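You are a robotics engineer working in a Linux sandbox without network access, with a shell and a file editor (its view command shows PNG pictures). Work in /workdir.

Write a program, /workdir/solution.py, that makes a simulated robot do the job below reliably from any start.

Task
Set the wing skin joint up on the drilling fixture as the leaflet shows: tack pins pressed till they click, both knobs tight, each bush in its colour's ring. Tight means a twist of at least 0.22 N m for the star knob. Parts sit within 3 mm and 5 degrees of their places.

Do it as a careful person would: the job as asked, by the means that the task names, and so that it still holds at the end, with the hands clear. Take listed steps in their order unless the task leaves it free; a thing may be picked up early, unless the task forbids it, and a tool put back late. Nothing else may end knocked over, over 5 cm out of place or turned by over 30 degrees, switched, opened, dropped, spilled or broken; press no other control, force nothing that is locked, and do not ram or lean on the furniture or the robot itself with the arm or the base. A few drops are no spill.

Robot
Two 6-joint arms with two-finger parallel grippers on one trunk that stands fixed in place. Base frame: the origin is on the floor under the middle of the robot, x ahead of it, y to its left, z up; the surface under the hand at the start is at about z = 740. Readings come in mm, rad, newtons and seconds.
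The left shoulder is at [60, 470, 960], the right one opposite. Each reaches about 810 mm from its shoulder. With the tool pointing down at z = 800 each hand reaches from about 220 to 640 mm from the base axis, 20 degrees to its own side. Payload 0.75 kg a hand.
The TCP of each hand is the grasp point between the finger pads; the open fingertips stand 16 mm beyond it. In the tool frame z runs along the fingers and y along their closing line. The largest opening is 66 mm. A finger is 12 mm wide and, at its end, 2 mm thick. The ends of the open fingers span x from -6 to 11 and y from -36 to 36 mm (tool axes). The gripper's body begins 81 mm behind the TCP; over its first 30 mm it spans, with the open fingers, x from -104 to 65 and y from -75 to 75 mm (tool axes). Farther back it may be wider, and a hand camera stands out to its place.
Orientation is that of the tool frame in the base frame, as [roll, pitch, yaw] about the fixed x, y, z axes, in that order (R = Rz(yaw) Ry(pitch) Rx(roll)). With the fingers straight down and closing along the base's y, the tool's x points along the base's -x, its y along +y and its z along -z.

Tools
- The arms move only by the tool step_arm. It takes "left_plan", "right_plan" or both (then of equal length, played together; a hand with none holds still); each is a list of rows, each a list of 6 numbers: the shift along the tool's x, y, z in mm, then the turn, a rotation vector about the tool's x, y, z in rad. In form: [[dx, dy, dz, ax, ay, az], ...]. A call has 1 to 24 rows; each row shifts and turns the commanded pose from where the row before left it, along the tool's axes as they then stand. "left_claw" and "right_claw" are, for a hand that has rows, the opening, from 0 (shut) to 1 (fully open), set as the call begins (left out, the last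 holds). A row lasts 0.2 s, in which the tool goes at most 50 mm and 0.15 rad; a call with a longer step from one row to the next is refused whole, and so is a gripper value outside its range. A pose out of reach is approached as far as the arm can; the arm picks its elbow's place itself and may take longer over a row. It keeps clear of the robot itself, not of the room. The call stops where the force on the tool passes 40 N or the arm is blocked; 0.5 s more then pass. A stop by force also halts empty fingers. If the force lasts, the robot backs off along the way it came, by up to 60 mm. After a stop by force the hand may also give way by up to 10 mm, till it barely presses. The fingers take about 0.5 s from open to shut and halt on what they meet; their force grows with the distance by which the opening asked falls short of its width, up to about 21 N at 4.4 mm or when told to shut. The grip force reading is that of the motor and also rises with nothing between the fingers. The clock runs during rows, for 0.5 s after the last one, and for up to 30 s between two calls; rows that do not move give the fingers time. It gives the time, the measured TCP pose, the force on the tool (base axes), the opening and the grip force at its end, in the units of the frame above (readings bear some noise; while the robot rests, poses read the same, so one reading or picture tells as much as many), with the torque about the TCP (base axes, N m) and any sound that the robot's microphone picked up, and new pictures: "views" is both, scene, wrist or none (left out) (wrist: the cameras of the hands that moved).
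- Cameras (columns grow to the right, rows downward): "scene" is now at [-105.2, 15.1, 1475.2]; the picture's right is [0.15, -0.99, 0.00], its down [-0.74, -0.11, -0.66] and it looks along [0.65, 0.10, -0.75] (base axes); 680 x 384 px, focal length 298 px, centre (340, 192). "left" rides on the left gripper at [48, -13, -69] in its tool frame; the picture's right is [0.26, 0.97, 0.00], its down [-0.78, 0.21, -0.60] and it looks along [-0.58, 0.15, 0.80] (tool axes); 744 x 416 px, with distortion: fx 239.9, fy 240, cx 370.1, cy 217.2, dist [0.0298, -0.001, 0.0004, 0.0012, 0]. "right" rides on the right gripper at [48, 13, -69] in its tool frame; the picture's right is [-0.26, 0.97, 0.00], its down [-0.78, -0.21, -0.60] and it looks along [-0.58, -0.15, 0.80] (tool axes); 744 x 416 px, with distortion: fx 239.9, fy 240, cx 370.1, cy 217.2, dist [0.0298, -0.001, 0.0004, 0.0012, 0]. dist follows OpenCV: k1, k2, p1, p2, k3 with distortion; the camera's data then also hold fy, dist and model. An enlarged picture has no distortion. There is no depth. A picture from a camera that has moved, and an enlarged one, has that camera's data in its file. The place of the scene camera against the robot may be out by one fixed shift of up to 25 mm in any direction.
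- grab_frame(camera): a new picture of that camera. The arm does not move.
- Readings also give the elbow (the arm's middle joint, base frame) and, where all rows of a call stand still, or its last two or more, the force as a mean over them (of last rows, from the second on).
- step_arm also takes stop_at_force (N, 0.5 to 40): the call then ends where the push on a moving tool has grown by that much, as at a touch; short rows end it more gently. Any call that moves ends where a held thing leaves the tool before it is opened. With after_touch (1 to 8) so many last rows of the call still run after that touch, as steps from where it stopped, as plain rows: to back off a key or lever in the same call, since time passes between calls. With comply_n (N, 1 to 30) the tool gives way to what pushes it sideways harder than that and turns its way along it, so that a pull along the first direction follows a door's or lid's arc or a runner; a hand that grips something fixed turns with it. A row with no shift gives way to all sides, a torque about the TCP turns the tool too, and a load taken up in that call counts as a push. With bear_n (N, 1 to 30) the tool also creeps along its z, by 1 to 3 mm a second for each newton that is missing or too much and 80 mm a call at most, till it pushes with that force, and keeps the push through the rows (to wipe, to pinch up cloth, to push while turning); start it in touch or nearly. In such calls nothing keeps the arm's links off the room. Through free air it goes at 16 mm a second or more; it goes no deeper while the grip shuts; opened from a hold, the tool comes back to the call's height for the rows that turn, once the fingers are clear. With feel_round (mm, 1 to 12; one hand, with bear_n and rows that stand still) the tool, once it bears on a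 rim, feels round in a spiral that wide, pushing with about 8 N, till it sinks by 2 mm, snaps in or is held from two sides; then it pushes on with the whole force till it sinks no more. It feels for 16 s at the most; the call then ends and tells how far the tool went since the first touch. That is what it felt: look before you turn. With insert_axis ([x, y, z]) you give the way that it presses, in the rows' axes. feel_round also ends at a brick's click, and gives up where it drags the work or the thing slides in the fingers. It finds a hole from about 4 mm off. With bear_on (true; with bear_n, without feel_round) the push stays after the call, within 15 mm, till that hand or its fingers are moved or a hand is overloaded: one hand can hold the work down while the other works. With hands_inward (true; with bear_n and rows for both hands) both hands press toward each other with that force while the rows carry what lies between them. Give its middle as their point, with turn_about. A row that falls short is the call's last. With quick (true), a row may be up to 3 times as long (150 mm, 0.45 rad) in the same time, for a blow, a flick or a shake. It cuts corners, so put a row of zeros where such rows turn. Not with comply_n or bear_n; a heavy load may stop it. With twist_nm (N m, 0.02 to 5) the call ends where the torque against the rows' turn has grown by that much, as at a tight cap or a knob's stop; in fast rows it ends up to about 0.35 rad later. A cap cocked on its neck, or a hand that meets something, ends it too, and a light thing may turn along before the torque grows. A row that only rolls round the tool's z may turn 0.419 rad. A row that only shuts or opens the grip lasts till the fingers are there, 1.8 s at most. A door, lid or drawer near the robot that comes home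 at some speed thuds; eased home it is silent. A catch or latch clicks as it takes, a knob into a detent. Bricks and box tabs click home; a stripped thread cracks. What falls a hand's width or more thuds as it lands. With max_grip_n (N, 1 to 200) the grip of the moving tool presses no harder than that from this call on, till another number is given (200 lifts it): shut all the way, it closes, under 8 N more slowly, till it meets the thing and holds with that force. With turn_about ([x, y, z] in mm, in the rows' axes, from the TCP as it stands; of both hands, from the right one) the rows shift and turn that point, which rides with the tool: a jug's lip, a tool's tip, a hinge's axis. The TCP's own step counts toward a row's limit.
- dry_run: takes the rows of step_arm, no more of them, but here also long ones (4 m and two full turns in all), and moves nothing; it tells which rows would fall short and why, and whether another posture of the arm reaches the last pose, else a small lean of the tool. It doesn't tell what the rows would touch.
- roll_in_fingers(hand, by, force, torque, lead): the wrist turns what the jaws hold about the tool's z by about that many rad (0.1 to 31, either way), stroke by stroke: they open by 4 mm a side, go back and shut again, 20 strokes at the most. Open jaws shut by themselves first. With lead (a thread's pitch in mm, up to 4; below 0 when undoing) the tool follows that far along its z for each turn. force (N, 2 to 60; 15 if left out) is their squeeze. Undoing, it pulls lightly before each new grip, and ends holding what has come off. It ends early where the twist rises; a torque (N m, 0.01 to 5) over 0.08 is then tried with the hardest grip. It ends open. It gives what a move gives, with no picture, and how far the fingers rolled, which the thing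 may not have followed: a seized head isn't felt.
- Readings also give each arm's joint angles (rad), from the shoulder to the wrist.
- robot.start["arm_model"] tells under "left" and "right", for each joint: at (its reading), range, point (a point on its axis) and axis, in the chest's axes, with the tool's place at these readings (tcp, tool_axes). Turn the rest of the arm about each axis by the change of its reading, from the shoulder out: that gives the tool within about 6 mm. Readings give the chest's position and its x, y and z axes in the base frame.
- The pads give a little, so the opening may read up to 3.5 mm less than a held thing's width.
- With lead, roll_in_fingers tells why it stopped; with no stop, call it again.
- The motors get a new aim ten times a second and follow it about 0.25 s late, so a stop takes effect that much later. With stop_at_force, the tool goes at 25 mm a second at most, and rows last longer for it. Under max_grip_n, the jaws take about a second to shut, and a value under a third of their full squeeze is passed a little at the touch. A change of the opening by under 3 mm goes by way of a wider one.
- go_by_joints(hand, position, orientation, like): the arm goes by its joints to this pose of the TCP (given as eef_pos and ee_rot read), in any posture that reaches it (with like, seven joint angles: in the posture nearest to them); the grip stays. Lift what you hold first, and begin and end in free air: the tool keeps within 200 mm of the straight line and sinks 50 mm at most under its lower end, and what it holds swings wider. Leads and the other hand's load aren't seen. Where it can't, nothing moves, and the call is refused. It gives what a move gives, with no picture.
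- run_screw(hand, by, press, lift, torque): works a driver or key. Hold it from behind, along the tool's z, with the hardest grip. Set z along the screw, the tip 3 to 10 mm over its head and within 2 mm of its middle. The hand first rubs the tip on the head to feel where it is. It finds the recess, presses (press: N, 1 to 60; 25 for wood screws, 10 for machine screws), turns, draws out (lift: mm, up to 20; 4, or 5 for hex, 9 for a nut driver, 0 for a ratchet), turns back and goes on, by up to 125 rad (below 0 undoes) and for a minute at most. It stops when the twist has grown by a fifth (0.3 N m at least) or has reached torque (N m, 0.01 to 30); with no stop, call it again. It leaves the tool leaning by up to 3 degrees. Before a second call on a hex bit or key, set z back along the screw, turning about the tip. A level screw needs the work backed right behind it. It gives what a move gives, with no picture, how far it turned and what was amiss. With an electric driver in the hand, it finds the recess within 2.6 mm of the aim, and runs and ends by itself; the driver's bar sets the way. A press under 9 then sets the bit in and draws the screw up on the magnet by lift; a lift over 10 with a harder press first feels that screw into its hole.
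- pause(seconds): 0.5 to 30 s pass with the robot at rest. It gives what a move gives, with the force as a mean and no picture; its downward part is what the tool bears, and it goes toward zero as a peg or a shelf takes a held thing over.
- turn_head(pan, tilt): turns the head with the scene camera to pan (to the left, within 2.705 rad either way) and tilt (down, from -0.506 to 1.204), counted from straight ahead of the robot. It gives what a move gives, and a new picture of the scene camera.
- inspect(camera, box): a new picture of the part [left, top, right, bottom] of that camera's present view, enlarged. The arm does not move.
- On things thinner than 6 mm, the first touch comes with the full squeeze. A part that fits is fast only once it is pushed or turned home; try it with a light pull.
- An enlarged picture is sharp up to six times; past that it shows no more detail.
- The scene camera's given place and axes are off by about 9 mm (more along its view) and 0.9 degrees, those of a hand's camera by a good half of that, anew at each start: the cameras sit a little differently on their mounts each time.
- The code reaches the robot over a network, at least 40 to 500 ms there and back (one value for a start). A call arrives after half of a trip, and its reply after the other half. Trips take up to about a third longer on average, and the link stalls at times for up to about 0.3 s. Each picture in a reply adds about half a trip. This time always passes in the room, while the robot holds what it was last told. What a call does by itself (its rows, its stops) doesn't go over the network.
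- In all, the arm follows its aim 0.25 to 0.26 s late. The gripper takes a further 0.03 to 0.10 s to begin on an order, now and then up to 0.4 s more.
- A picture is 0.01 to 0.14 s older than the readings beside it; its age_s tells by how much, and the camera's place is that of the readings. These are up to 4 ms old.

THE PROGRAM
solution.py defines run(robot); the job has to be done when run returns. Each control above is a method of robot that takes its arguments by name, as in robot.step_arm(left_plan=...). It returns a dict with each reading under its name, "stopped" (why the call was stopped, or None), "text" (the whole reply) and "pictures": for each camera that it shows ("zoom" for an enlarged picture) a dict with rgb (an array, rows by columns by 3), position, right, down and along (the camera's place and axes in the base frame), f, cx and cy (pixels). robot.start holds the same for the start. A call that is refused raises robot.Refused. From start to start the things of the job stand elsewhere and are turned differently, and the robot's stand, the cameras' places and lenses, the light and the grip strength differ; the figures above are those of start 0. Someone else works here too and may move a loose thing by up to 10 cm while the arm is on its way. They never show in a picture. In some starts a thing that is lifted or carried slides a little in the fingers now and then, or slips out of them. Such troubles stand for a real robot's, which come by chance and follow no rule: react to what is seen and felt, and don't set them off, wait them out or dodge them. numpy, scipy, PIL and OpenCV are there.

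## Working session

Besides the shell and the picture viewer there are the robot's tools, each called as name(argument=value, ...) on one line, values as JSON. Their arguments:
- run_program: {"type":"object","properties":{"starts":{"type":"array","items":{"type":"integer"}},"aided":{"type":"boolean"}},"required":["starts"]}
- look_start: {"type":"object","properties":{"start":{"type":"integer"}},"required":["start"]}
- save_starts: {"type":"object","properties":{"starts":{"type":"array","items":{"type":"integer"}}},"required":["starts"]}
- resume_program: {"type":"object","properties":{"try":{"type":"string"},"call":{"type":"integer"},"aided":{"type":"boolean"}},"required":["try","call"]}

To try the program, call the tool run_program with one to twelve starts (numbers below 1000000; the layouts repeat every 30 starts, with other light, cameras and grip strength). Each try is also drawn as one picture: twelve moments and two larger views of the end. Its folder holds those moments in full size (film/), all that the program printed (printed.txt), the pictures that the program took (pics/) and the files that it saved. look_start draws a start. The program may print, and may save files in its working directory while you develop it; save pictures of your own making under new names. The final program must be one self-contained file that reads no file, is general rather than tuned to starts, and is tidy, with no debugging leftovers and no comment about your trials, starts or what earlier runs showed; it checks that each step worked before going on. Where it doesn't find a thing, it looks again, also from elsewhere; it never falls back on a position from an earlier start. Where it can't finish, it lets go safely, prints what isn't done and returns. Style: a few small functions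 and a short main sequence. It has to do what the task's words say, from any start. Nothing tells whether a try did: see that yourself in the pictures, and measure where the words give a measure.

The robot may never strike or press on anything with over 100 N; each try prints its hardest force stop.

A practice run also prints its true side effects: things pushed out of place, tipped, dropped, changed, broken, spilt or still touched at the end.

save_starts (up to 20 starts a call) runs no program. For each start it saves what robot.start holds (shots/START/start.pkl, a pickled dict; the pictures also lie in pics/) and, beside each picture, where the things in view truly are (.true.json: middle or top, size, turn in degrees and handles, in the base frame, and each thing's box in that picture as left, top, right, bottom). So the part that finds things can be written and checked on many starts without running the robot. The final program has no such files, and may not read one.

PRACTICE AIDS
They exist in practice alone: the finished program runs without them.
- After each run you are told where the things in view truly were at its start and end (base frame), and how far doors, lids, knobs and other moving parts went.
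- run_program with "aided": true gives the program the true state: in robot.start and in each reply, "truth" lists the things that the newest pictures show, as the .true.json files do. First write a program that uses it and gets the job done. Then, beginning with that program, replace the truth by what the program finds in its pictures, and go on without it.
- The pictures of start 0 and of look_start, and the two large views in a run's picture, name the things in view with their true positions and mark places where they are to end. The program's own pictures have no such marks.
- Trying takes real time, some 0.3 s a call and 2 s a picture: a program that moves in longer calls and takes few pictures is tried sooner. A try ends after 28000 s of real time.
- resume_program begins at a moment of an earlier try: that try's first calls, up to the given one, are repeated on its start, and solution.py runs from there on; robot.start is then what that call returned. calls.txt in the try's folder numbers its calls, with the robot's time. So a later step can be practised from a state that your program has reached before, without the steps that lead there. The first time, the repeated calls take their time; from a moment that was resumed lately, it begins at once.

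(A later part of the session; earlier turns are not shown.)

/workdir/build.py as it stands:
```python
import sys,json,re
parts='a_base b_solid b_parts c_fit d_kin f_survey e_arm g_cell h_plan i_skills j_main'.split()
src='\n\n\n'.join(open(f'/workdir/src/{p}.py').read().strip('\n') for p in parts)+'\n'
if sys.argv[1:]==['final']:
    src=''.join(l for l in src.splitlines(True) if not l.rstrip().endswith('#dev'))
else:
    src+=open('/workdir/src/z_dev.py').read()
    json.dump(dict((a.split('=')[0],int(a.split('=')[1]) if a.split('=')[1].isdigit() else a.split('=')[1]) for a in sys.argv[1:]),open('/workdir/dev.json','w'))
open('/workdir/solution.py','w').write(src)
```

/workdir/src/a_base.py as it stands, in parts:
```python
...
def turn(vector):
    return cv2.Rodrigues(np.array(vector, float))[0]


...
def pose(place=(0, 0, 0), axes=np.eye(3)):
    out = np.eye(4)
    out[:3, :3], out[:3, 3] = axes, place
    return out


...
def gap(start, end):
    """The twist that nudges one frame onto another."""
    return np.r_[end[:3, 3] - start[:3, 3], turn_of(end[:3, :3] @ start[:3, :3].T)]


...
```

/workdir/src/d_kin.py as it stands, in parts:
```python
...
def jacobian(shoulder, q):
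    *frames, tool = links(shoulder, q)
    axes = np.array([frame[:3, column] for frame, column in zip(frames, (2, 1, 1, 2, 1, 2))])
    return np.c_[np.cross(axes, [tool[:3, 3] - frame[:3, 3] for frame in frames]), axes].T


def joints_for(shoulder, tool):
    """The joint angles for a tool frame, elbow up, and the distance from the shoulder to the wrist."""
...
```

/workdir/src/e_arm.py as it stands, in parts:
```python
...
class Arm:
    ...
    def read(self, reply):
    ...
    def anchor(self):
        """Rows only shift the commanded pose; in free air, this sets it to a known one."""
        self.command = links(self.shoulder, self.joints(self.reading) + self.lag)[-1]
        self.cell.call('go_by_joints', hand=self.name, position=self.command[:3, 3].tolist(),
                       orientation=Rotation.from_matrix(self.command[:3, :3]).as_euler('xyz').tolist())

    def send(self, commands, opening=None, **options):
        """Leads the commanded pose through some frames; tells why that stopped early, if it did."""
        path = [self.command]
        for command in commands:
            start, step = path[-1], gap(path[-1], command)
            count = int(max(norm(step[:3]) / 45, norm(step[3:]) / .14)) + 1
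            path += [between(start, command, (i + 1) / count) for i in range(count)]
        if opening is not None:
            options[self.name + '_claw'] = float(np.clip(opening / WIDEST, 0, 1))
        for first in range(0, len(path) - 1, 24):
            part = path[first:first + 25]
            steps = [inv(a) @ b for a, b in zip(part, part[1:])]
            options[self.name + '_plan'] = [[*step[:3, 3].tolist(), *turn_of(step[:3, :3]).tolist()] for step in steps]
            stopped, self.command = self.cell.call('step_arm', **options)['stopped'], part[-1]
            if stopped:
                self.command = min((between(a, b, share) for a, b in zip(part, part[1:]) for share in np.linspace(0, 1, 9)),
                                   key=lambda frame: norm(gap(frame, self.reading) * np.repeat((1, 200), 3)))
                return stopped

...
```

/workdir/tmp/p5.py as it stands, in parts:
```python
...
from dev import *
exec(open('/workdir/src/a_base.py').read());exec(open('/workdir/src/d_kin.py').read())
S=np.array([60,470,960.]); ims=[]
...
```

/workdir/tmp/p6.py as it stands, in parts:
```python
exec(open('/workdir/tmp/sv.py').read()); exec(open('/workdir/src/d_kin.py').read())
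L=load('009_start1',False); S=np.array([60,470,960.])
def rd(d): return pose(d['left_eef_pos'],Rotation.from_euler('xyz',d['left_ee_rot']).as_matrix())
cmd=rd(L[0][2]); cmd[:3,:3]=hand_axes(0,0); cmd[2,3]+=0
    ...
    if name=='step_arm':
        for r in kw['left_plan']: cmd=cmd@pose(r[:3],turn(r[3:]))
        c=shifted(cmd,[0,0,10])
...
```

```bash
cd /workdir; cat > tmp/dr.py <<'E'
import pickle,sys
exec(open('/workdir/src/a_base.py').read()); exec(open('/workdir/src/d_kin.py').read())
np.set_printoptions(precision=2,suppress=True,linewidth=200)
def load(p):
    f=open(p,'rb'); out=[]
    while True:
        try: out.append(pickle.load(f))
        except EOFError: return out
L=load('/workdir/runs/013_start2/log.pkl')
def rd(r): return pose(r['left_eef_pos'],Rotation.from_euler('xyz',r['left_ee_rot']).as_matrix())
for ds,dr in ((9,9),(1,3),(1,4),(2,3),(1,2)):
    cmd=None; res=[]
    for name,kw,rep,n in L:
        if name=='go_by_joints' and kw['hand']=='left': cmd=pose(kw['position'],Rotation.from_euler('xyz',kw['orientation']).as_matrix())
        if name=='step_arm' and 'left_plan' in kw:
            for r in kw['left_plan']: cmd=cmd@pose(np.round(r[:3],ds),turn(np.round(r[3:],dr)))
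            res.append(gap(cmd,rd(rep))*np.repeat((1,1e3),3))
    res=np.array(res)[-96:].reshape(8,12,6)[:,1:]
    print(ds,dr); print(np.c_[res.mean(1),res.std(1)])
E
python tmp/dr.py; head -c 900 runs/013_start2/calls.txt
```

```text
9 9
[[ -2.2    0.44  -6.36   7.35   9.11  -3.49   0.55   0.26   0.65   0.77   1.19   0.64]
 [  2.63   3.47  -4.28  14.38   9.56  10.13   1.88   2.18   2.57   4.16   2.58   2.79]
 [  2.94   3.56  -4.07  18.84  10.02   8.8    1.63   1.5    2.04   2.49   2.81   2.87]
 [  0.05   6.76  -3.79   7.19  -0.3   23.03   3.51   1.65   3.42   2.33   4.04   6.38]
 [ -5.58   7.42  -8.95   6.66  -1.84  29.77   0.59   0.35   1.28   1.76   2.71   2.75]
 [ -6.43   7.11  -9.     5.33  -4.25  28.22   1.45   0.91   0.92   1.42   1.9    2.29]
 [ -5.5    8.09  -9.89   4.36  -6.1   30.45   0.88   0.99   1.3    1.03   2.22   2.14]
 [ -6.81   6.25 -17.21   2.91  -7.04  28.57   0.58   0.84   3.3    0.93   1.01   1.89]]
1 3
[[ -2.24   0.4   -5.58   7.35   7.13  -2.91   0.55   0.32   0.71   0.77   1.19   0.64]
 [  1.6    4.74  -4.85  28.39  13.17  23.56   1.84   2.2    2.5    9.88   3.39   7.  ]
 [  0.92   4.64  -6.88  35.9   17.55  31.42   1.6    1.45   1.92   4.56   2.78   2.89]
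 [  1.76   4.41  -4.1  -23.36  53.02  10.79   2.21   1.89   2.63  21.06  17.65  10.59]
 [ -0.52   2.95  -6.05 -68.61  86.03  -1.51   0.64   0.32   1.15   4.87   2.93   3.73]
 [ -0.71   2.31  -5.09 -79.94  85.21   0.99   1.49   0.87   0.93   1.46   1.94   2.23]
 [  0.01   2.87  -5.46 -67.8   88.7   16.9    0.92   0.92   1.26   6.38   3.55   6.6 ]
 [ -2.29   1.2   -5.33 -59.75  91.69  24.78   0.79   0.71   0.75   0.91   1.     1.9 ]]
1 4
[[-2.24  0.48 -5.48  7.44  8.98 -3.47  0.55  0.32  0.71  0.77  1.19  0.64]
 [ 1.58  4.71 -4.71 15.9   7.78 11.58  1.84  2.19  2.49  4.67  2.76  3.01]
 [ 0.83  4.6  -6.7  21.38  6.23  9.33  1.6   1.45  1.92  2.49  2.98  2.88]
 [ 2.34  4.76 -4.37  8.3  -2.27 18.93  2.05  1.81  2.72  2.84  3.3   5.12]
 [ 0.42  3.58 -6.59  5.99 -0.93 24.35  0.62  0.32  1.15  1.47  2.81  2.74]
 [ 0.07  2.94 -5.56  4.15 -2.89 24.45  1.48  0.87  0.93  1.42  1.91  2.49]
 [ 0.76  3.4  -5.81  1.76 -4.15 27.71  0.92  0.89  1.24  1.    2.31  2.15]
 [-0.84  2.07 -5.6  -0.7  -4.47 26.09  0.59  0.58  0.75  0.92  1.01  1.89]]
2 3
[[ -2.2    0.36  -6.43   7.35   7.13  -2.91   0.55   0.26   0.65   0.77   1.19   0.64]
 [  2.62   3.59  -4.39  28.39  13.17  23.56   1.87   2.17   2.56   9.88   3.39   7.  ]
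 [  3.     3.76  -4.27  35.9   17.55  31.42   1.64   1.5    2.03   4.56   2.78   2.89]
 [ -0.39   6.38  -3.65 -23.36  53.02  10.79   3.72   1.63   3.32  21.06  17.65  10.59]
 [ -6.24   6.67  -8.8  -68.61  86.03  -1.51   0.6    0.36   1.33   4.87   2.93   3.73]
 [ -6.9    6.46  -9.08 -79.94  85.21   0.99   1.46   0.93   0.92   1.46   1.94   2.23]
 [ -6.01   7.64 -10.07 -67.8   88.7   16.9    0.88   1.03   1.32   6.38   3.55   6.6 ]
 [ -7.36   5.37 -17.47 -59.75  91.69  24.78   0.58   1.05   3.31   0.91   1.     1.9 ]]
1 2
[[  -7.26    1.42   -9.24  -16.     33.59    9.29    0.54    0.32    0.71    0.77    1.19    0.65]
 [  -3.95    6.65   -8.58   -7.6    46.78 -132.99    1.86    2.27    2.5     4.71    6.27   69.84]
 [  -5.5     7.46  -10.64   -5.53   95.6  -336.68    1.59    1.46    1.93    3.05   16.45   40.83]
 [  -4.81   11.01   -7.92  -11.44  123.3  -544.11    2.21    1.78    2.65    2.47    3.52   64.98]
 [  -8.46   13.19  -10.04   -0.25  142.8  -804.73    0.72    0.57    1.16    4.72    6.89   70.66]
 [ -10.33   13.38   -9.2   -24.85  207.87 -945.31    1.4     0.92    0.93   13.77   26.87   11.55]
 [ -10.12   13.21   -9.52 -120.05  348.87 -859.61    0.93    0.75    1.25   32.9    45.61   47.18]
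 [ -14.57    8.79  -10.12 -172.8   418.61 -787.05    1.62    1.55    0.79    0.54    1.3     1.91]]
1 0.9 s go_by_joints
2 4.7 s step_arm
3 5.7 s go_by_joints
4 11.5 s step_arm
5 14.2 s step_arm
6 16.6 s step_arm
7 19.0 s step_arm
8 21.4 s step_arm
9 23.8 s step_arm
10 26.2 s step_arm
11 28.5 s step_arm
12 30.9 s step_arm
13 33.3 s step_arm
14 35.7 s step_arm
15 38.1 s step_arm
16 40.4 s step_arm
17 42.8 s step_arm
18 45.8 s step_arm
19 48.8 s step_arm
20 51.8 s step_arm
21 54.7 s step_arm
22 57.7 s step_arm
23 60.7 s step_arm
24 63.7 s step_arm
25 66.7 s step_arm
26 69.7 s step_arm
27 72.6 s step_arm
28 75.6 s step_arm
29 78.6 s step_arm
30 81.6 s step_arm
31 84.6 s step_arm
32 87.5 s step_arm
33 90.5 s step_arm
34 93.5 s step_arm
35 96.5 s step_arm
36 99.5 s step_arm
37 102.5 s step_arm
38 105.4 s step_arm
39 108.4 s step_arm
40 111.4 s step_arm
41 114.4 s step_arm
42 119.8 s step_arm
43 125.2 s step_arm
44 130.6 s step_arm
45 136.0 s step_arm
46 141.3 s step_arm
47 146.8 s step_arm
```

```bash
cd /workdir; cat >> tmp/dr.py <<'E'
print('-----')
def sim(f):
    cmd=None; res=[]
    for name,kw,rep,n in L:
        if name=='go_by_joints' and kw['hand']=='left': cmd=pose(kw['position'],Rotation.from_euler('xyz',kw['orientation']).as_matrix())
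        if name=='step_arm' and 'left_plan' in kw:
            for r in kw['left_plan']: cmd=f(cmd,np.array(r))
            res.append(gap(cmd,rd(rep))*np.repeat((1,1e3),3))
    return np.array(res)[-96:].reshape(8,12,6)
a=sim(lambda c,r: c@pose(np.round(r[:3],1),turn(r[3:])))
print(a[1],a[2],a[3],sep='\n')
for nm,f in dict(turnfirst=lambda c,r: c@pose((0,0,0),turn(r[3:]))@pose(np.round(r[:3],1)),
   euler=lambda c,r: c@pose(np.round(r[:3],1),Rotation.from_euler('xyz',r[3:]).as_matrix()),
   deg1=lambda c,r: c@pose(np.round(r[:3],1),turn(np.radians(np.round(np.degrees(r[3:]),1)))),
   deg2=lambda c,r: c@pose(np.round(r[:3],1),turn(np.radians(np.round(np.degrees(r[3:]),2))))).items():
    res=sim(f)[:,1:]; print(nm); print(np.c_[res.mean(1),res.std(1)])
print(np.array(L[20][1]['left_plan'])*np.repeat((1,1e3),3)); print(L[20][2]['text'])
E
python tmp/dr.py | sed -n '/-----/,$p'
```

```text
-----
[[ 5.99  8.67  2.27  7.    0.61 15.18]
 [ 1.65  4.42 -5.48  8.94  7.99  9.1 ]
 [ 0.8   3.56 -4.94 12.91 11.73  9.58]
 [ 5.95  8.9   1.31  8.95  6.15 10.87]
 [ 0.61  3.74 -5.34 10.94  9.85  7.34]
 [-0.14  3.39 -6.19 15.91  9.93 12.36]
 [ 1.21  3.53 -6.04 11.91 11.72  8.57]
 [ 0.97  3.67 -6.19 15.89 11.78 11.6 ]
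 [ 1.02  3.42 -5.04 13.91 11.74  9.58]
 [-0.33  4.36 -7.39 22.89 12.79 11.26]
 [ 0.72  3.1  -5.95 19.97  6.19  4.9 ]
 [ 4.48  9.64 -0.7  15.95  5.33 16.27]]
[[ 0.23  3.22 -6.43 19.94  9.93  7.38]
 [-0.72  4.59 -8.97 20.9  12.74  9.25]
 [ 0.83  4.36 -5.9  19.94 10.83  5.  ]
 [ 0.38  3.83 -7.63 20.93  9.96  9.38]
 [ 0.13  3.1  -6.87 17.9  12.71  9.23]
 [-0.81  5.17 -9.3  22.91 14.58  5.5 ]
 [ 5.44  8.94 -1.54 15.97  3.46 15.03]
 [ 1.49  4.21 -6.27 14.94  9.88  7.36]
 [ 0.34  3.88 -6.61 14.94  9.88  7.36]
 [ 0.79  4.25 -6.64 18.94  8.09 10.14]
 [ 0.34  4.12 -6.77 19.91  9.98 12.38]
 [ 0.29  4.2  -7.31 19.96  8.06  6.14]]
[[ 4.16  7.95 -1.92 13.97  3.42 12.03]
 [ 0.92  3.61 -6.23 10.95  6.18 12.87]
 [ 5.29  8.27 -1.05  8.98  1.56 17.79]
 [ 1.55  4.93 -5.26  8.93  7.1  15.48]
 [ 5.52  7.09 -0.07  7.04 -3.24 21.79]
 [ 1.28  3.45 -5.49  6.99  1.54 17.79]
 [ 5.84  7.3   0.8   5.05 -3.24 28.8 ]
 [ 1.31  3.66 -5.81  7.98  1.58 24.79]
 [ 0.97  2.72 -5.03  9.02 -1.37 22.02]
 [ 1.94  3.98 -6.34  5.08 -5.08 30.57]
 [ 0.4   3.04 -7.35  7.07 -5.06 27.57]
 [ 0.27  4.4  -6.47  2.06 -3.28 33.8 ]]
turnfirst
[[-11.64  13.3   -4.81   7.35   9.11  -3.49   0.55   0.32   0.71   0.77   1.19   0.64]
 [ -7.19  17.01  -4.17  14.38   9.56  10.13   1.85   2.17   2.5    4.16   2.58   2.79]
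 [ -6.8   15.99  -6.42  18.84  10.02   8.8    1.67   1.48   1.91   2.49   2.81   2.87]
 [ -4.22  15.3   -4.35   7.19  -0.3   23.03   1.95   1.92   2.75   2.33   4.04   6.38]
 [ -5.12  13.32  -6.82   6.66  -1.84  29.77   0.73   0.29   1.16   1.76   2.71   2.75]
 [ -4.03  11.54  -6.11   5.33  -4.25  28.22   1.71   0.81   0.92   1.42   1.9    2.29]
 [ -1.84  10.83  -6.71   4.36  -6.1   30.45   0.87   0.77   1.27   1.03   2.22   2.14]
 [ -2.86   9.1   -6.63   2.91  -7.04  28.57   0.58   0.57   0.75   0.93   1.01   1.89]]
euler
[[ -1.32   0.43  -4.77   7.16  -6.57   0.02   0.55   0.32   0.71   0.77   1.19   0.64]
 [  2.47   4.66  -3.97  13.87  -6.38  13.82   1.84   2.19   2.49   4.01   2.59   2.82]
 [  1.68   4.55  -5.94  17.56  -6.38  12.87   1.6    1.45   1.92   2.55   2.86   2.9 ]
 [  3.23   4.67  -3.71   5.32 -17.09  27.57   2.04   1.83   2.74   2.42   4.12   6.47]
 [  1.38   3.46  -6.01   4.19 -19.02  34.67   0.62   0.32   1.15   1.61   2.7    2.74]
 [  1.06   2.81  -4.99   1.89 -21.98  33.65   1.48   0.87   0.93   1.47   1.91   2.37]
 [  1.77   3.29  -5.24  -0.05 -24.42  36.42   0.92   0.89   1.24   0.99   2.2    2.14]
 [  0.34   1.96  -5.04  -1.88 -25.57  34.75   0.55   0.58   0.75   0.93   1.01   1.89]]
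deg1
[[  -2.16    0.26   -5.62    6.98    8.9    -2.78    0.55    0.32    0.71    0.77    1.19    0.64]
 [   1.99    3.99   -4.83  -22.05  -11.28   58.84    1.84    2.18    2.49   13.39   10.01   22.44]
 [   1.37    3.88   -6.87  -43.37  -25.46   91.77    1.6     1.46    1.92    2.54    2.78    2.83]
 [   1.47    2.9    -4.24  -89.48   52.57  164.69    2.45    2.2     2.64   17.54   36.77   32.14]
 [  -2.62    0.3    -5.88 -145.94  169.83  179.53    0.66    0.28    1.14   12.48   25.59   15.69]
 [  -3.88   -0.41   -4.69 -155.35  215.09  139.4     1.45    0.9     0.93    6.32    3.86    5.71]
 [  -3.5     0.49   -5.1  -132.41  225.87  117.42    0.95    0.97    1.27    6.84    4.26    6.63]
 [  -6.91   -1.43   -5.17 -123.55  230.4   105.34    1.17    0.85    0.75    0.94    0.96    1.91]]
deg2
[[-2.33  0.54 -5.51  7.42  9.16 -2.87  0.55  0.32  0.71  0.77  1.19  0.64]
 [ 1.45  4.73 -4.7  10.75 10.68 10.31  1.84  2.19  2.49  3.07  2.57  2.75]
 [ 0.65  4.62 -6.67 13.76 13.03  8.2   1.6   1.45  1.92  2.4   2.63  2.85]
 [ 2.04  4.97 -4.3   8.91 10.08  8.85  2.07  1.78  2.71  1.9   2.65  2.97]
 [ 0.05  3.95 -6.48 11.43 12.09  6.61  0.62  0.32  1.15  1.29  2.72  2.74]
 [-0.31  3.35 -5.44 10.47 10.    4.93  1.48  0.87  0.93  1.47  1.98  2.21]
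 [ 0.36  3.87 -5.69 11.52 10.15  6.37  0.92  0.9   1.24  1.3   2.36  2.16]
 [-1.37  2.64 -5.5  10.93 10.02  4.15  0.61  0.55  0.75  0.91  1.02  1.89]]
[[ -2.11   6.76 -15.51  -5.13   3.68 -13.42]
 [ -1.43   4.54 -10.32  -3.42   2.45  -8.95]
 [  0.     0.     0.    -0.    -0.     0.  ]
 [  0.45  -1.43   3.22   1.07  -0.77   2.8 ]
 [  0.45  -1.42   3.22   1.07  -0.77   2.8 ]
 [  0.45  -1.42   3.22   1.07  -0.77   2.8 ]
 [  0.45  -1.42   3.23   1.07  -0.77   2.8 ]
 [  0.44  -1.42   3.23   1.07  -0.77   2.8 ]
 [  0.44  -1.41   3.23   1.07  -0.77   2.8 ]
 [  0.44  -1.41   3.23   1.07  -0.77   2.8 ]
 [  0.44  -1.41   3.23   1.07  -0.77   2.8 ]]
time_s: 54.7
left_eef_pos: [486.6, 138.1, 851.0]
left_ee_rot: [-3.135, 0.391, 1.585]
left_ft_force: [5.3, 0.6, 12.5]
left_wrist_torque: [0.41, 0.7, -0.26]
left_grip_width: 66.1
left_gripper_force: 0.0
left_joint angles: [0.541, 0.641, 0.0, 1.375, 0.41, 0.96, -1.229]
left_elbow: [255.7, 352.0, 1165.0]
right_eef_pos: [338.4, -500.6, 1056.7]
right_ee_rot: [3.14, -0.009, -3.14]
right_ft_force: [0.9, 0.3, 0.2]
right_wrist_torque: [0.0, 0.01, -0.05]
right_grip_width: 66.1
right_gripper_force: 0.0
right_joint angles: [-0.11, -0.255, 0.0, 1.855, 0.002, 1.55, -0.112]
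right_elbow: [43.2, -466.4, 1263.1]
left joints allow a turn about the tool's z of: [1.745, -4.189]
chest position: [-0.1, 0.2, 960.0]
chest axes: [[1.0, 0.0, 0.0002], [0.0, 1.0, -0.0001], [-0.0002, 0.0001, 1.0]]
head pan, tilt: [0.093, 1.025]
```

```bash
cd /workdir; cat runs/003_start0/calls.txt | head -30; cat > tmp/m.py <<'E'
import cv2,sys,numpy as np
# usage: m.py out cols width files...
out,cols,w=sys.argv[1],int(sys.argv[2]),int(sys.argv[3]); ims=[]
for f in sys.argv[4:]:
    im=cv2.imread(f); im=cv2.resize(im,(w,int(w*im.shape[0]/im.shape[1])),interpolation=cv2.INTER_AREA if im.shape[1]>w else cv2.INTER_CUBIC)
    cv2.putText(im,f.split('/')[-1][:9],(3,13),0,.45,(0,255,255),1); ims.append(im)
h=max(i.shape[0] for i in ims); ims=[np.pad(i,((0,h-i.shape[0]),(0,0),(0,0))) for i in ims]
while len(ims)%cols: ims.append(ims[0]*0)
cv2.imwrite(out,np.vstack([np.hstack(ims[i:i+cols]) for i in range(0,len(ims),cols)]))
E
python tmp/m.py tmp/a.png 4 300 runs/003_start0/pics/0{04,05,06,07,08,09,10,11}_zoom.png
```

```text
1 2.8 s step_arm
2 4.6 s step_arm
3 5.8 s turn_head
4 5.9 s inspect
5 6.0 s inspect
6 6.1 s inspect
7 6.2 s inspect
8 6.3 s inspect
9 6.4 s inspect
10 6.5 s inspect
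11 6.6 s inspect
12 9.9 s step_arm
13 10.0 s grab_frame
14 10.1 s inspect
15 10.2 s inspect
16 10.3 s inspect
17 10.4 s inspect
18 10.6 s inspect
19 10.7 s inspect
20 10.8 s inspect
21 10.9 s inspect
22 11.0 s inspect
```

View /workdir/tmp/a.png

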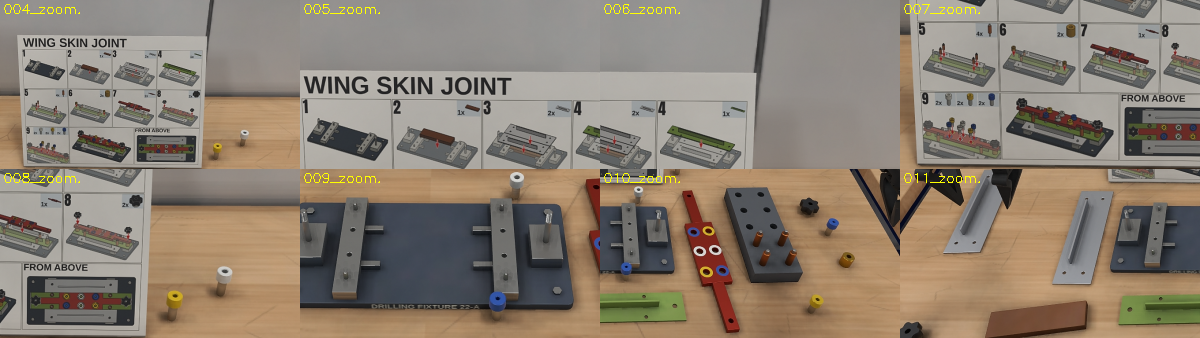

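```bash
cd /workdir; cat > tmp/dr2.py <<'E'
exec(open('/workdir/tmp/dr.py').read().split('for ds,dr')[0])
np.set_printoptions(precision=0,suppress=True,linewidth=220)
S=np.array([60,470,960.])
for st in (2,3):
    L=load(f'/workdir/runs/013_start{st}/log.pkl')
    cmd=None; res=[]
    for name,kw,rep,n in L:
        if name=='go_by_joints' and kw['hand']=='left': cmd=pose(kw['position'],Rotation.from_euler('xyz',kw['orientation']).as_matrix())
        if name=='step_arm' and 'left_plan' in kw:
            for r in kw['left_plan']: cmd=cmd@pose(np.round(r[:3],1),turn(np.radians(np.round(np.degrees(r[3:]),2))))
            res.append((joints_for(S,cmd)[0]-joints_for(S,rd(rep))[0])*1e3)
    res=np.array(res)[-96:].reshape(8,12,6)
    print(st)
    for j in range(6): print(j+1,' | '.join(''.join(f'{int(round(v)):4d}' for v in res[k,:,j]) for k in (0,1,3,4)))
    print('sd',*[res[k,1:].std(0).round(1).tolist() for k in range(8)],sep='\n')
E
python tmp/dr2.py
```

```text
2
1    4   3   3   3   3   2   2   2   2   1   0   1 |  -18  -8  -5 -20  -6  -3  -6  -5  -6  -3  -3 -18 |  -15  -6 -18 -10 -16  -7 -17  -6  -4  -7  -3  -7 |   -5  -4  -6  -5  -5  -6  -3  -6  -6  -5  -6  -4
2  -10 -11  -6  -7  -6  -7  -7 -10  -9  -8  -8  -8 |    4  -9 -10  -1  -9  -9 -13 -12 -11 -11 -11   1 |   -5 -11  -5 -11  -4 -11  -3 -12 -11 -11 -12  -7 |   -9  -9 -10  -9 -11 -14  -9  -9 -13 -13 -12  -9
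3   -4  -1 -10  -2  -7  -5  -5  -4   0  -6   0   2 |    4  -2   3   9  -1  -4   3   3   4  -2   3  -2 |    5   0   7   3   9   2  11   3   6  -1  -2  -8 |   -4  -2   0  -9  -3   1  -2   2   6  -8   0  -1
4   -2  -1  -1  -4  -1   0  -1  -2  -2  -1  -1  -2 |   -9  -3  -7  -6  -3  -9  -2  -7  -4 -12 -11  -8 |   -8  -2  -5  -1  -7  -2  -7  -6  -9  -5  -7  -1 |   -7  -6  -3  -2  -3  -5  -7  -9  -9  -2  -8  -9
5    0  -1   5  -3   2   0   2  -1  -1   4  -4  -6 |  -10   0  -6 -19  -2   1  -5  -4  -7  -4  -3 -10 |  -13  -2 -14  -9 -13  -5 -16  -6  -9   2   2   2 |    0  -1  -6   5  -5  -6   1  -5  -9   5  -4  -4
6   -2  -1  -2   4  -1  -2  -2   1   1  -2  -1   1 |    6   4  12   1   4  15   5  12   9  16   9   5 |    2   4   0   1   4   2   8   8   8   6   6   3 |    9   9   1  -2   5  11   5  12   8   2   6   5
sd
[0.9, 1.6, 3.5, 1.0, 3.1, 1.8]
[5.6, 4.2, 3.6, 3.2, 5.1, 4.6]
[3.8, 2.6, 3.2, 2.5, 3.1, 3.3]
[5.1, 3.3, 5.1, 2.7, 6.4, 2.7]
[0.9, 1.7, 4.0, 2.6, 4.4, 3.9]
[2.1, 2.5, 6.8, 2.4, 4.2, 3.3]
[1.5, 1.7, 5.7, 2.1, 4.5, 3.5]
[1.1, 1.8, 2.3, 0.4, 1.5, 1.7]
3
1    3   3   3   3   3   2   2   2   2   1   1   0 |   -8  -7  -7  -5  -4  -7  -8  -6  -7  -9  -7  -8 |   -6  -7  -7  -6  -7  -5  -6  -5  -7  -7  -5  -4 |   -5  -7  -6  -5  -5  -8  -6  -6  -6  -5  -4  -6
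2   -6  -7  -7  -7  -7  -9  -8  -7  -6  -7  -8  -8 |   -8  -8  -8  -7  -9 -10  -8  -9 -10 -11 -10 -10 |  -15 -14 -17 -15 -14 -17 -15 -15 -14 -15 -13 -14 |  -10 -10  -9  -9 -10  -8 -12 -12 -11 -10  -9  -9
3   -3  -3  -4  -3  -1  -5  -2  -1  -2  -3  -2  -1 |   -3   3  -7  -3   4  -4  -1  -3   4   2  -3   3 |   -2  -1   0  -2  -2   5   0   3   6   4  -1  -1 |    3  -2  -3  -6  -6  -2   4   5  -4   1  -7  -3
4   -8  -8  -7  -8  -8  -7  -4  -8  -7  -8  -7  -7 |   -1  -6  -1  -8  -8  -4   0  -2 -11  -3  -3  -5 |   -6  -2  -4  -7  -2  -7  -7  -8  -5  -4  -9  -3 |   -4 -10  -7  -6  -2  -1 -10  -9  -7 -11  -8  -6
5   -2  -2   0   0  -2  -3   0  -2  -4  -1  -1  -5 |    0  -9   4  -3  -4  -2  -6  -3  -6  -4  -1  -7 |   -4  -3   0  -2  -3  -7  -5  -5  -9  -9  -1  -3 |   -8  -3  -2   1   1  -3  -7  -9  -3  -4   2  -2
6    3   6   5   7   7   3  -1   4   3   4   2   1 |   -1   9  -3   6  13   3   0   4   9  -3  -1   3 |    6   1   0  12   1   7   6  13   6   6  12   4 |    6   5   7   2   5   1   9   8   3   7   4   0
sd
[0.9, 0.8, 1.1, 1.0, 1.6, 2.4]
[1.3, 1.2, 3.6, 3.1, 3.3, 5.0]
[0.9, 0.8, 4.2, 2.0, 3.9, 3.3]
[1.0, 1.2, 2.9, 2.3, 2.7, 4.4]
[1.1, 1.2, 3.7, 3.1, 3.3, 2.7]
[3.0, 1.9, 4.4, 2.6, 3.7, 4.5]
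[2.5, 1.8, 4.3, 4.5, 4.2, 6.6]
[0.7, 2.0, 2.5, 0.9, 1.9, 1.9]
```

```bash
cd /workdir; cat > tmp/kk.py <<'E'
exec(open('/workdir/tmp/dr.py').read().split('for ds,dr')[0])
np.set_printoptions(precision=2,suppress=True,linewidth=220)
S=np.array([60,470,960.])
for run in ('013_start2','013_start3','012_start2','010_start1','010_start2'):
    L=load(f'/workdir/runs/{run}/log.pkl')
    cmd=None; lag=[];tau=[]
    for name,kw,rep,n in L:
        if name=='go_by_joints' and kw['hand']=='left': cmd=pose(kw['position'],Rotation.from_euler('xyz',kw['orientation']).as_matrix())
        if name=='step_arm' and 'left_plan' in kw:
            if rep['stopped']: break
            for r in kw['left_plan']: cmd=cmd@pose(np.round(r[:3],1),turn(np.radians(np.round(np.degrees(r[3:]),2))))
            q=joints_for(S,rd(rep))[0]; J=jacobian(S,q); J[:3]/=1e3
            if q[4]>.3: lag.append(joints_for(S,cmd)[0]-q); tau.append(J.T@np.r_[rep['left_ft_force'],rep['left_wrist_torque']])
    lag,tau=np.array(lag),np.array(tau)
    print(run,len(lag))
    print(np.array([np.r_[np.polyfit(lag[:,j],tau[:,j],1),np.corrcoef(lag[:,j],tau[:,j])[0,1],lag[:,j].std()*1e3] for j in range(6)]).T)
E
python tmp/kk.py; cat tmp/pl.py; export OMP_NUM_THREADS=1; python tmp/pl.py 1 2 3 2>&1 | cut -c1-220 | head -30
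```

```text
013_start2 98
[[ -83.15 -184.16  -63.2    -5.08   -5.6    -0.39]
 [   0.02   -3.85   -1.88   -0.21   -0.48   -0.03]
 [  -0.73   -0.6    -0.33   -0.15   -0.07   -0.08]
 [   4.96    4.29    4.94    2.93    4.79    4.16]]
013_start3 98
[[-53.11 -35.27   0.68   0.34 -18.59  -0.27]
 [  0.1   -2.11  -1.57  -0.17  -0.49  -0.03]
 [ -0.51  -0.28   0.     0.01  -0.17  -0.04]
 [  3.59   2.82   3.7    3.13   3.4    4.49]]
012_start2 48
[[ 249.32  -15.07  -85.69  -54.61 -242.54   -5.85]
 [  -0.54   -0.34   -2.55   -0.32   -1.77   -0.05]
 [   0.65   -0.15   -0.22   -0.7    -0.59   -0.26]
 [   2.18    8.25    5.41    3.05    4.2     3.2 ]]
010_start1 24
[[ -41.73  -84.09 -138.11  -16.84 -115.07   -2.3 ]
 [  -0.11   -1.4    -1.08   -0.11   -0.19   -0.02]
 [  -0.37   -0.62   -0.58   -0.38   -0.45   -0.31]
 [   3.35    8.67    6.85    3.61    4.21    5.23]]
010_start2 22
[[ -25.78  -75.5  -184.51   10.13  152.96   -2.22]
 [   0.01   -1.17   -1.23    0.03    0.71   -0.  ]
 [  -0.19   -0.5    -0.89    0.23    0.46   -0.34]
 [   3.31    8.69   10.36    4.79    4.25    6.07]]
import sys,time,pickle; sys.path.insert(0,'/workdir')
exec(open('/workdir/solution.py').read())
class R: pass
for s in map(int,sys.argv[1:]):
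    r=R(); r.start=pickle.load(open(f'/workdir/shots/{s}/start.pkl','rb'))
    cell=Cell(r); cell.things=[Body(k,f) for k,f in pickle.load(open(f'/workdir/tmp/layout{s}.pkl','rb'))]
    print('start',s,cell.things[0].place.round())
    for seat in leaflet_order(cell):
        t=time.time()
        way,part=min(((plan(cell,p,seat),p) for p in cell.find(seat.kind) if p not in cell.placed),key=lambda f:f[0][0])
        print(f'  {seat.kind} {part.place[:2].round()} -> {seat.frame[:2,3].round()} {way[0]:.1f}',way[1] and (way[1].name,int(np.degrees(np.arccos(-way[2][2,2])).round()),way[3]),round(time.time()-t,1))
        part.frame=seat.frame; cell.placed.append(part)
start 1 [500.  40. 739.]
  board [328. 391.] -> [500.  40.] 4.1 ('left', 25, 66) 0.2
  skin [564. 279.] -> [462.  40.] 5.0 ('left', 10, 21) 0.3
  skin [508. 394.] -> [538.  40.] 16.1 ('left', 35, 21) 0.2
  stringer [337.  45.] -> [500.  40.] 2.1 ('left', 25, 20) 0.1
  pin [ 469. -320.] -> [521. -60.] 1.1 ('right', 20, 28.8) 2.2
  pin [ 469. -370.] -> [479. -60.] 0.5 ('right', 10, 28.8) 1.4
  pin [ 423. -370.] -> [521. 140.] inf None 1.6
  pin [ 423. -320.] -> [479. 140.] 11.0 ('right', 55, 28.8) 0.7
  spacer [ 298. -372.] -> [ 500. -115.] 0.9 ('right', 5, 38) 1.0
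  spacer [ 296. -459.] -> [500. 195.] inf None 0.9
  jig [ 453. -220.] -> [500.  40.] inf None 0.1
  knob [ 537. -453.] -> [ 500. -115.] 0.4 ('right', 5, 49) 0.6
  knob [450. 553.] -> [500. 195.] 0.2 ('left', 0, 49) 0.1
  yellow [ 693. -400.] -> [484. -10.] 1.1 ('right', 25, 36) 0.4
  yellow [ 659. -132.] -> [516.  90.] 7.5 ('right', 50, 36) 0.2
  blue [ 634. -478.] -> [484.  90.] 4.5 ('right', 45, 36) 1.1
  blue [ 447. -430.] -> [516. -10.] 2.9 ('right', 30, 36) 0.5
  white [ 565. -151.] -> [484.  40.] 2.3 ('right', 30, 36) 1.0
  white [ 340. -324.] -> [516.  40.] 6.7 ('right', 35, 36) 0.6
start 2 [450. -10. 739.]
  board [270. 431.] -> [450. -10.] 4.7 ('left', 25, 66) 0.1
  skin [436. 269.] -> [412. -10.] 4.7 ('left', 15, 21) 0.4
  skin [452. 398.] -> [488. -10.] 13.4 ('left', 35, 21) 0.2
  stringer [291. -38.] -> [450. -10.] 1.2 ('right', 20, 20) 0.1
  pin [ 419. -370.] -> [ 471. -110.] 0.2 ('right', 0, 28.8) 0.8
  pin [ 419. -420.] -> [ 429. -110.] 0.2 ('right', 0, 28.8) 0.8
  pin [ 373. -370.] -> [471.  90.] 5.6 ('right', 40, 28.8) 1.5
  pin [ 373. -420.] -> [429.  90.] 4.3 ('right', 35, 28.8) 0.7
  spacer [ 360. -614.] -> [ 450. -165.] 0.4 ('right', 0, 38) 0.7
```

```bash
cd /workdir; export OMP_NUM_THREADS=1; cat tmp/pl2.py; python build.py; python tmp/pl.py 1 2 3 4 5 6 7 8 9 10 2>&1 | awk '/start/{print} !/start/{ for(i=1;i<=NF;i++) if($i ~ /\]$/) k=i; c=$(k+1); if (c=="inf" || c+0>12) print}' | cut -c1-120
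```

```text
import sys,time,pickle; sys.path.insert(0,'/workdir')
exec(open('/workdir/solution.py').read())
class R: pass
s,kind,a=int(sys.argv[1]),sys.argv[2],int(sys.argv[3])
r=R(); r.start=pickle.load(open(f'/workdir/shots/{s}/start.pkl','rb'))
cell=Cell(r); cell.things=[Body(k,f) for k,f in pickle.load(open(f'/workdir/tmp/layout{s}.pkl','rb'))]
part=cell.find(kind)[0]; seat=[x for x in leaflet_order(cell) if x.kind==kind][0]; arm=cell.arms[a]
S=Site(cell,part,part.frame,2); T=seat_site(cell,part,seat); print(part.place,yaw_of(part.frame))
for c,g in grasps(kind):
    print(round(c,1),*[(joints_for(arm.shoulder,f@g)[0].round(1).tolist(),round(float(strain(arm,f@g)),1),X.crowding(f@g,66)) for X in (S,T) for f in X.frames if joints_for(arm.shoulder,f@g)[1]<620])
start 1 [500.  40. 739.]
  skin [508. 394.] -> [538.  40.] 16.1 ('left', 35, 21) 0.2
  pin [ 423. -370.] -> [521. 140.] inf None 1.2
  spacer [ 296. -459.] -> [500. 195.] inf None 0.5
  jig [ 453. -220.] -> [500.  40.] inf None 0.1
start 2 [450. -10. 739.]
  skin [452. 398.] -> [488. -10.] 13.4 ('left', 35, 21) 0.2
  spacer [ 306. -387.] -> [450. 145.] inf None 0.6
start 3 [500.  40. 738.]
  pin [ 423. -320.] -> [521. 140.] inf None 1.2
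  jig [ 466. -216.] -> [500.  40.] inf None 0.1
start 4 [500.  40. 739.]
  skin [484. 540.] -> [538.  40.] inf None 0.3
  pin [ 448. -373.] -> [521. 140.] inf None 1.2
  spacer [ 392. -436.] -> [501. 195.] inf None 0.6
  jig [ 470. -199.] -> [500.  40.] inf None 0.1
```

```bash
cd /workdir; export OMP_NUM_THREADS=1; python tmp/pl.py 4 2>&1 | tail -4 | cut -c1-200; python tmp/pl2.py 1 jig 1 | cut -c1-250; ls -la tmp/layout*.pkl | cut -c30-
```

```text
  File "/workdir/tmp/pl.py", line 11, in <module>
    print(f'  {seat.kind} {part.place[:2].round()} -> {seat.frame[:2,3].round()} {way[0]:.1f}',way[1] and (way[1].name,int(np.degrees(np.arccos(-way[2][2,2])).round()),way[3]),round(time.time()-t,1))
                                                                                                                       ~~~^^^^^^^^^^^^^^^^^^^^^^^^^^^^^^^^^^^^^^^^^^^^^
ValueError: cannot convert float NaN to integer
[ 452.915 -220.099  739.774] -0.021380072126678095
0.0 ([0.6, 0.7, 1.6, -0.0, 0.9, 0.6], 0.1, 0) ([0.6, 0.7, 1.6, -0.0, 0.9, -2.5], 2.8, 0)
0.0 ([0.6, 0.7, 1.6, -0.1, 0.8, 0.7], 0.2, 0) ([0.5, 0.7, 1.5, 0.1, 1.0, -2.6], 3.0, 0)
0.1 ([0.6, 0.6, 1.7, -0.2, 0.7, 0.8], 0.2, 0) ([0.5, 0.8, 1.4, 0.1, 1.1, -2.6], 3.1, 0)
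0.3 ([0.6, 0.6, 1.8, -0.3, 0.6, 0.9], 0.4, 0) ([0.5, 0.8, 1.3, 0.1, 1.2, -2.7], 3.3, 0)
0.5 ([0.7, 0.6, 1.8, -0.5, 0.5, 1.1], 0.6, 0) ([0.5, 0.9, 1.2, 0.2, 1.3, -2.7], 3.4, 0)
0.8 ([0.7, 0.6, 1.9, -0.7, 0.4, 1.4], 1.0, 0) ([0.5, 0.9, 1.1, 0.2, 1.5, -2.7], 3.4, 0) ([0.8, 1.3, 0.2, 0.3, 1.3, -0.8], inf, 0)
1.1 ([0.7, 0.6, 2.0, -1.1, 0.4, 1.7], 1.6, 0) ([0.5, 1.0, 1.0, 0.2, 1.6, -2.7], 3.5, 0) ([0.7, 1.2, 0.5, 0.4, 1.2, -0.9], inf, 0)
1.5 ([0.7, 0.6, 2.0, -1.4, 0.4, 2.0], 2.4, 0) ([0.5, 1.1, 0.9, 0.3, 1.7, -2.7], 4.9, 0) ([0.7, 1.1, 0.7, 0.5, 1.0, -1.0], inf, 0)
1.9 ([0.8, 0.6, 2.0, -1.6, 0.5, 2.3], 3.3, 1) ([0.4, 1.2, 0.7, 0.3, 1.8, -2.7], inf, 1) ([0.7, 1.1, 0.8, 0.7, 0.9, -1.2], 3.9, 1)
2.5 ([0.8, 0.6, 2.1, -1.8, 0.6, 2.5], 4.2, 5) ([0.4, 1.3, 0.5, 0.3, 2.0, -2.7], inf, 5) ([0.7, 1.0, 0.9, 0.8, 0.8, -1.3], 2.3, 5)
3.0 ([0.8, 0.6, 2.1, -1.9, 0.7, 2.6], 4.9, inf) ([0.4, 1.5, 0.2, 0.4, 2.2, -2.6], inf, inf) ([0.7, 1.0, 1.0, 1.0, 0.8, -1.5], 1.5, inf)
3.7 ([0.9, 0.7, 2.1, -2.0, 0.8, 2.8], 5.6, inf) ([0.7, 1.0, 1.0, 1.1, 0.8, -1.6], 1.3, inf)
 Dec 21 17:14 tmp/layout0.pkl
 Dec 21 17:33 tmp/layout1.pkl
 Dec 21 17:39 tmp/layout10.pkl
 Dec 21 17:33 tmp/layout2.pkl
 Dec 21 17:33 tmp/layout3.pkl
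 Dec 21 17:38 tmp/layout4.pkl
 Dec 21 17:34 tmp/layout5.pkl
 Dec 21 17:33 tmp/layout6.pkl
 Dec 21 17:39 tmp/layout7.pkl
 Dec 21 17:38 tmp/layout8.pkl
 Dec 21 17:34 tmp/layout9.pkl
```

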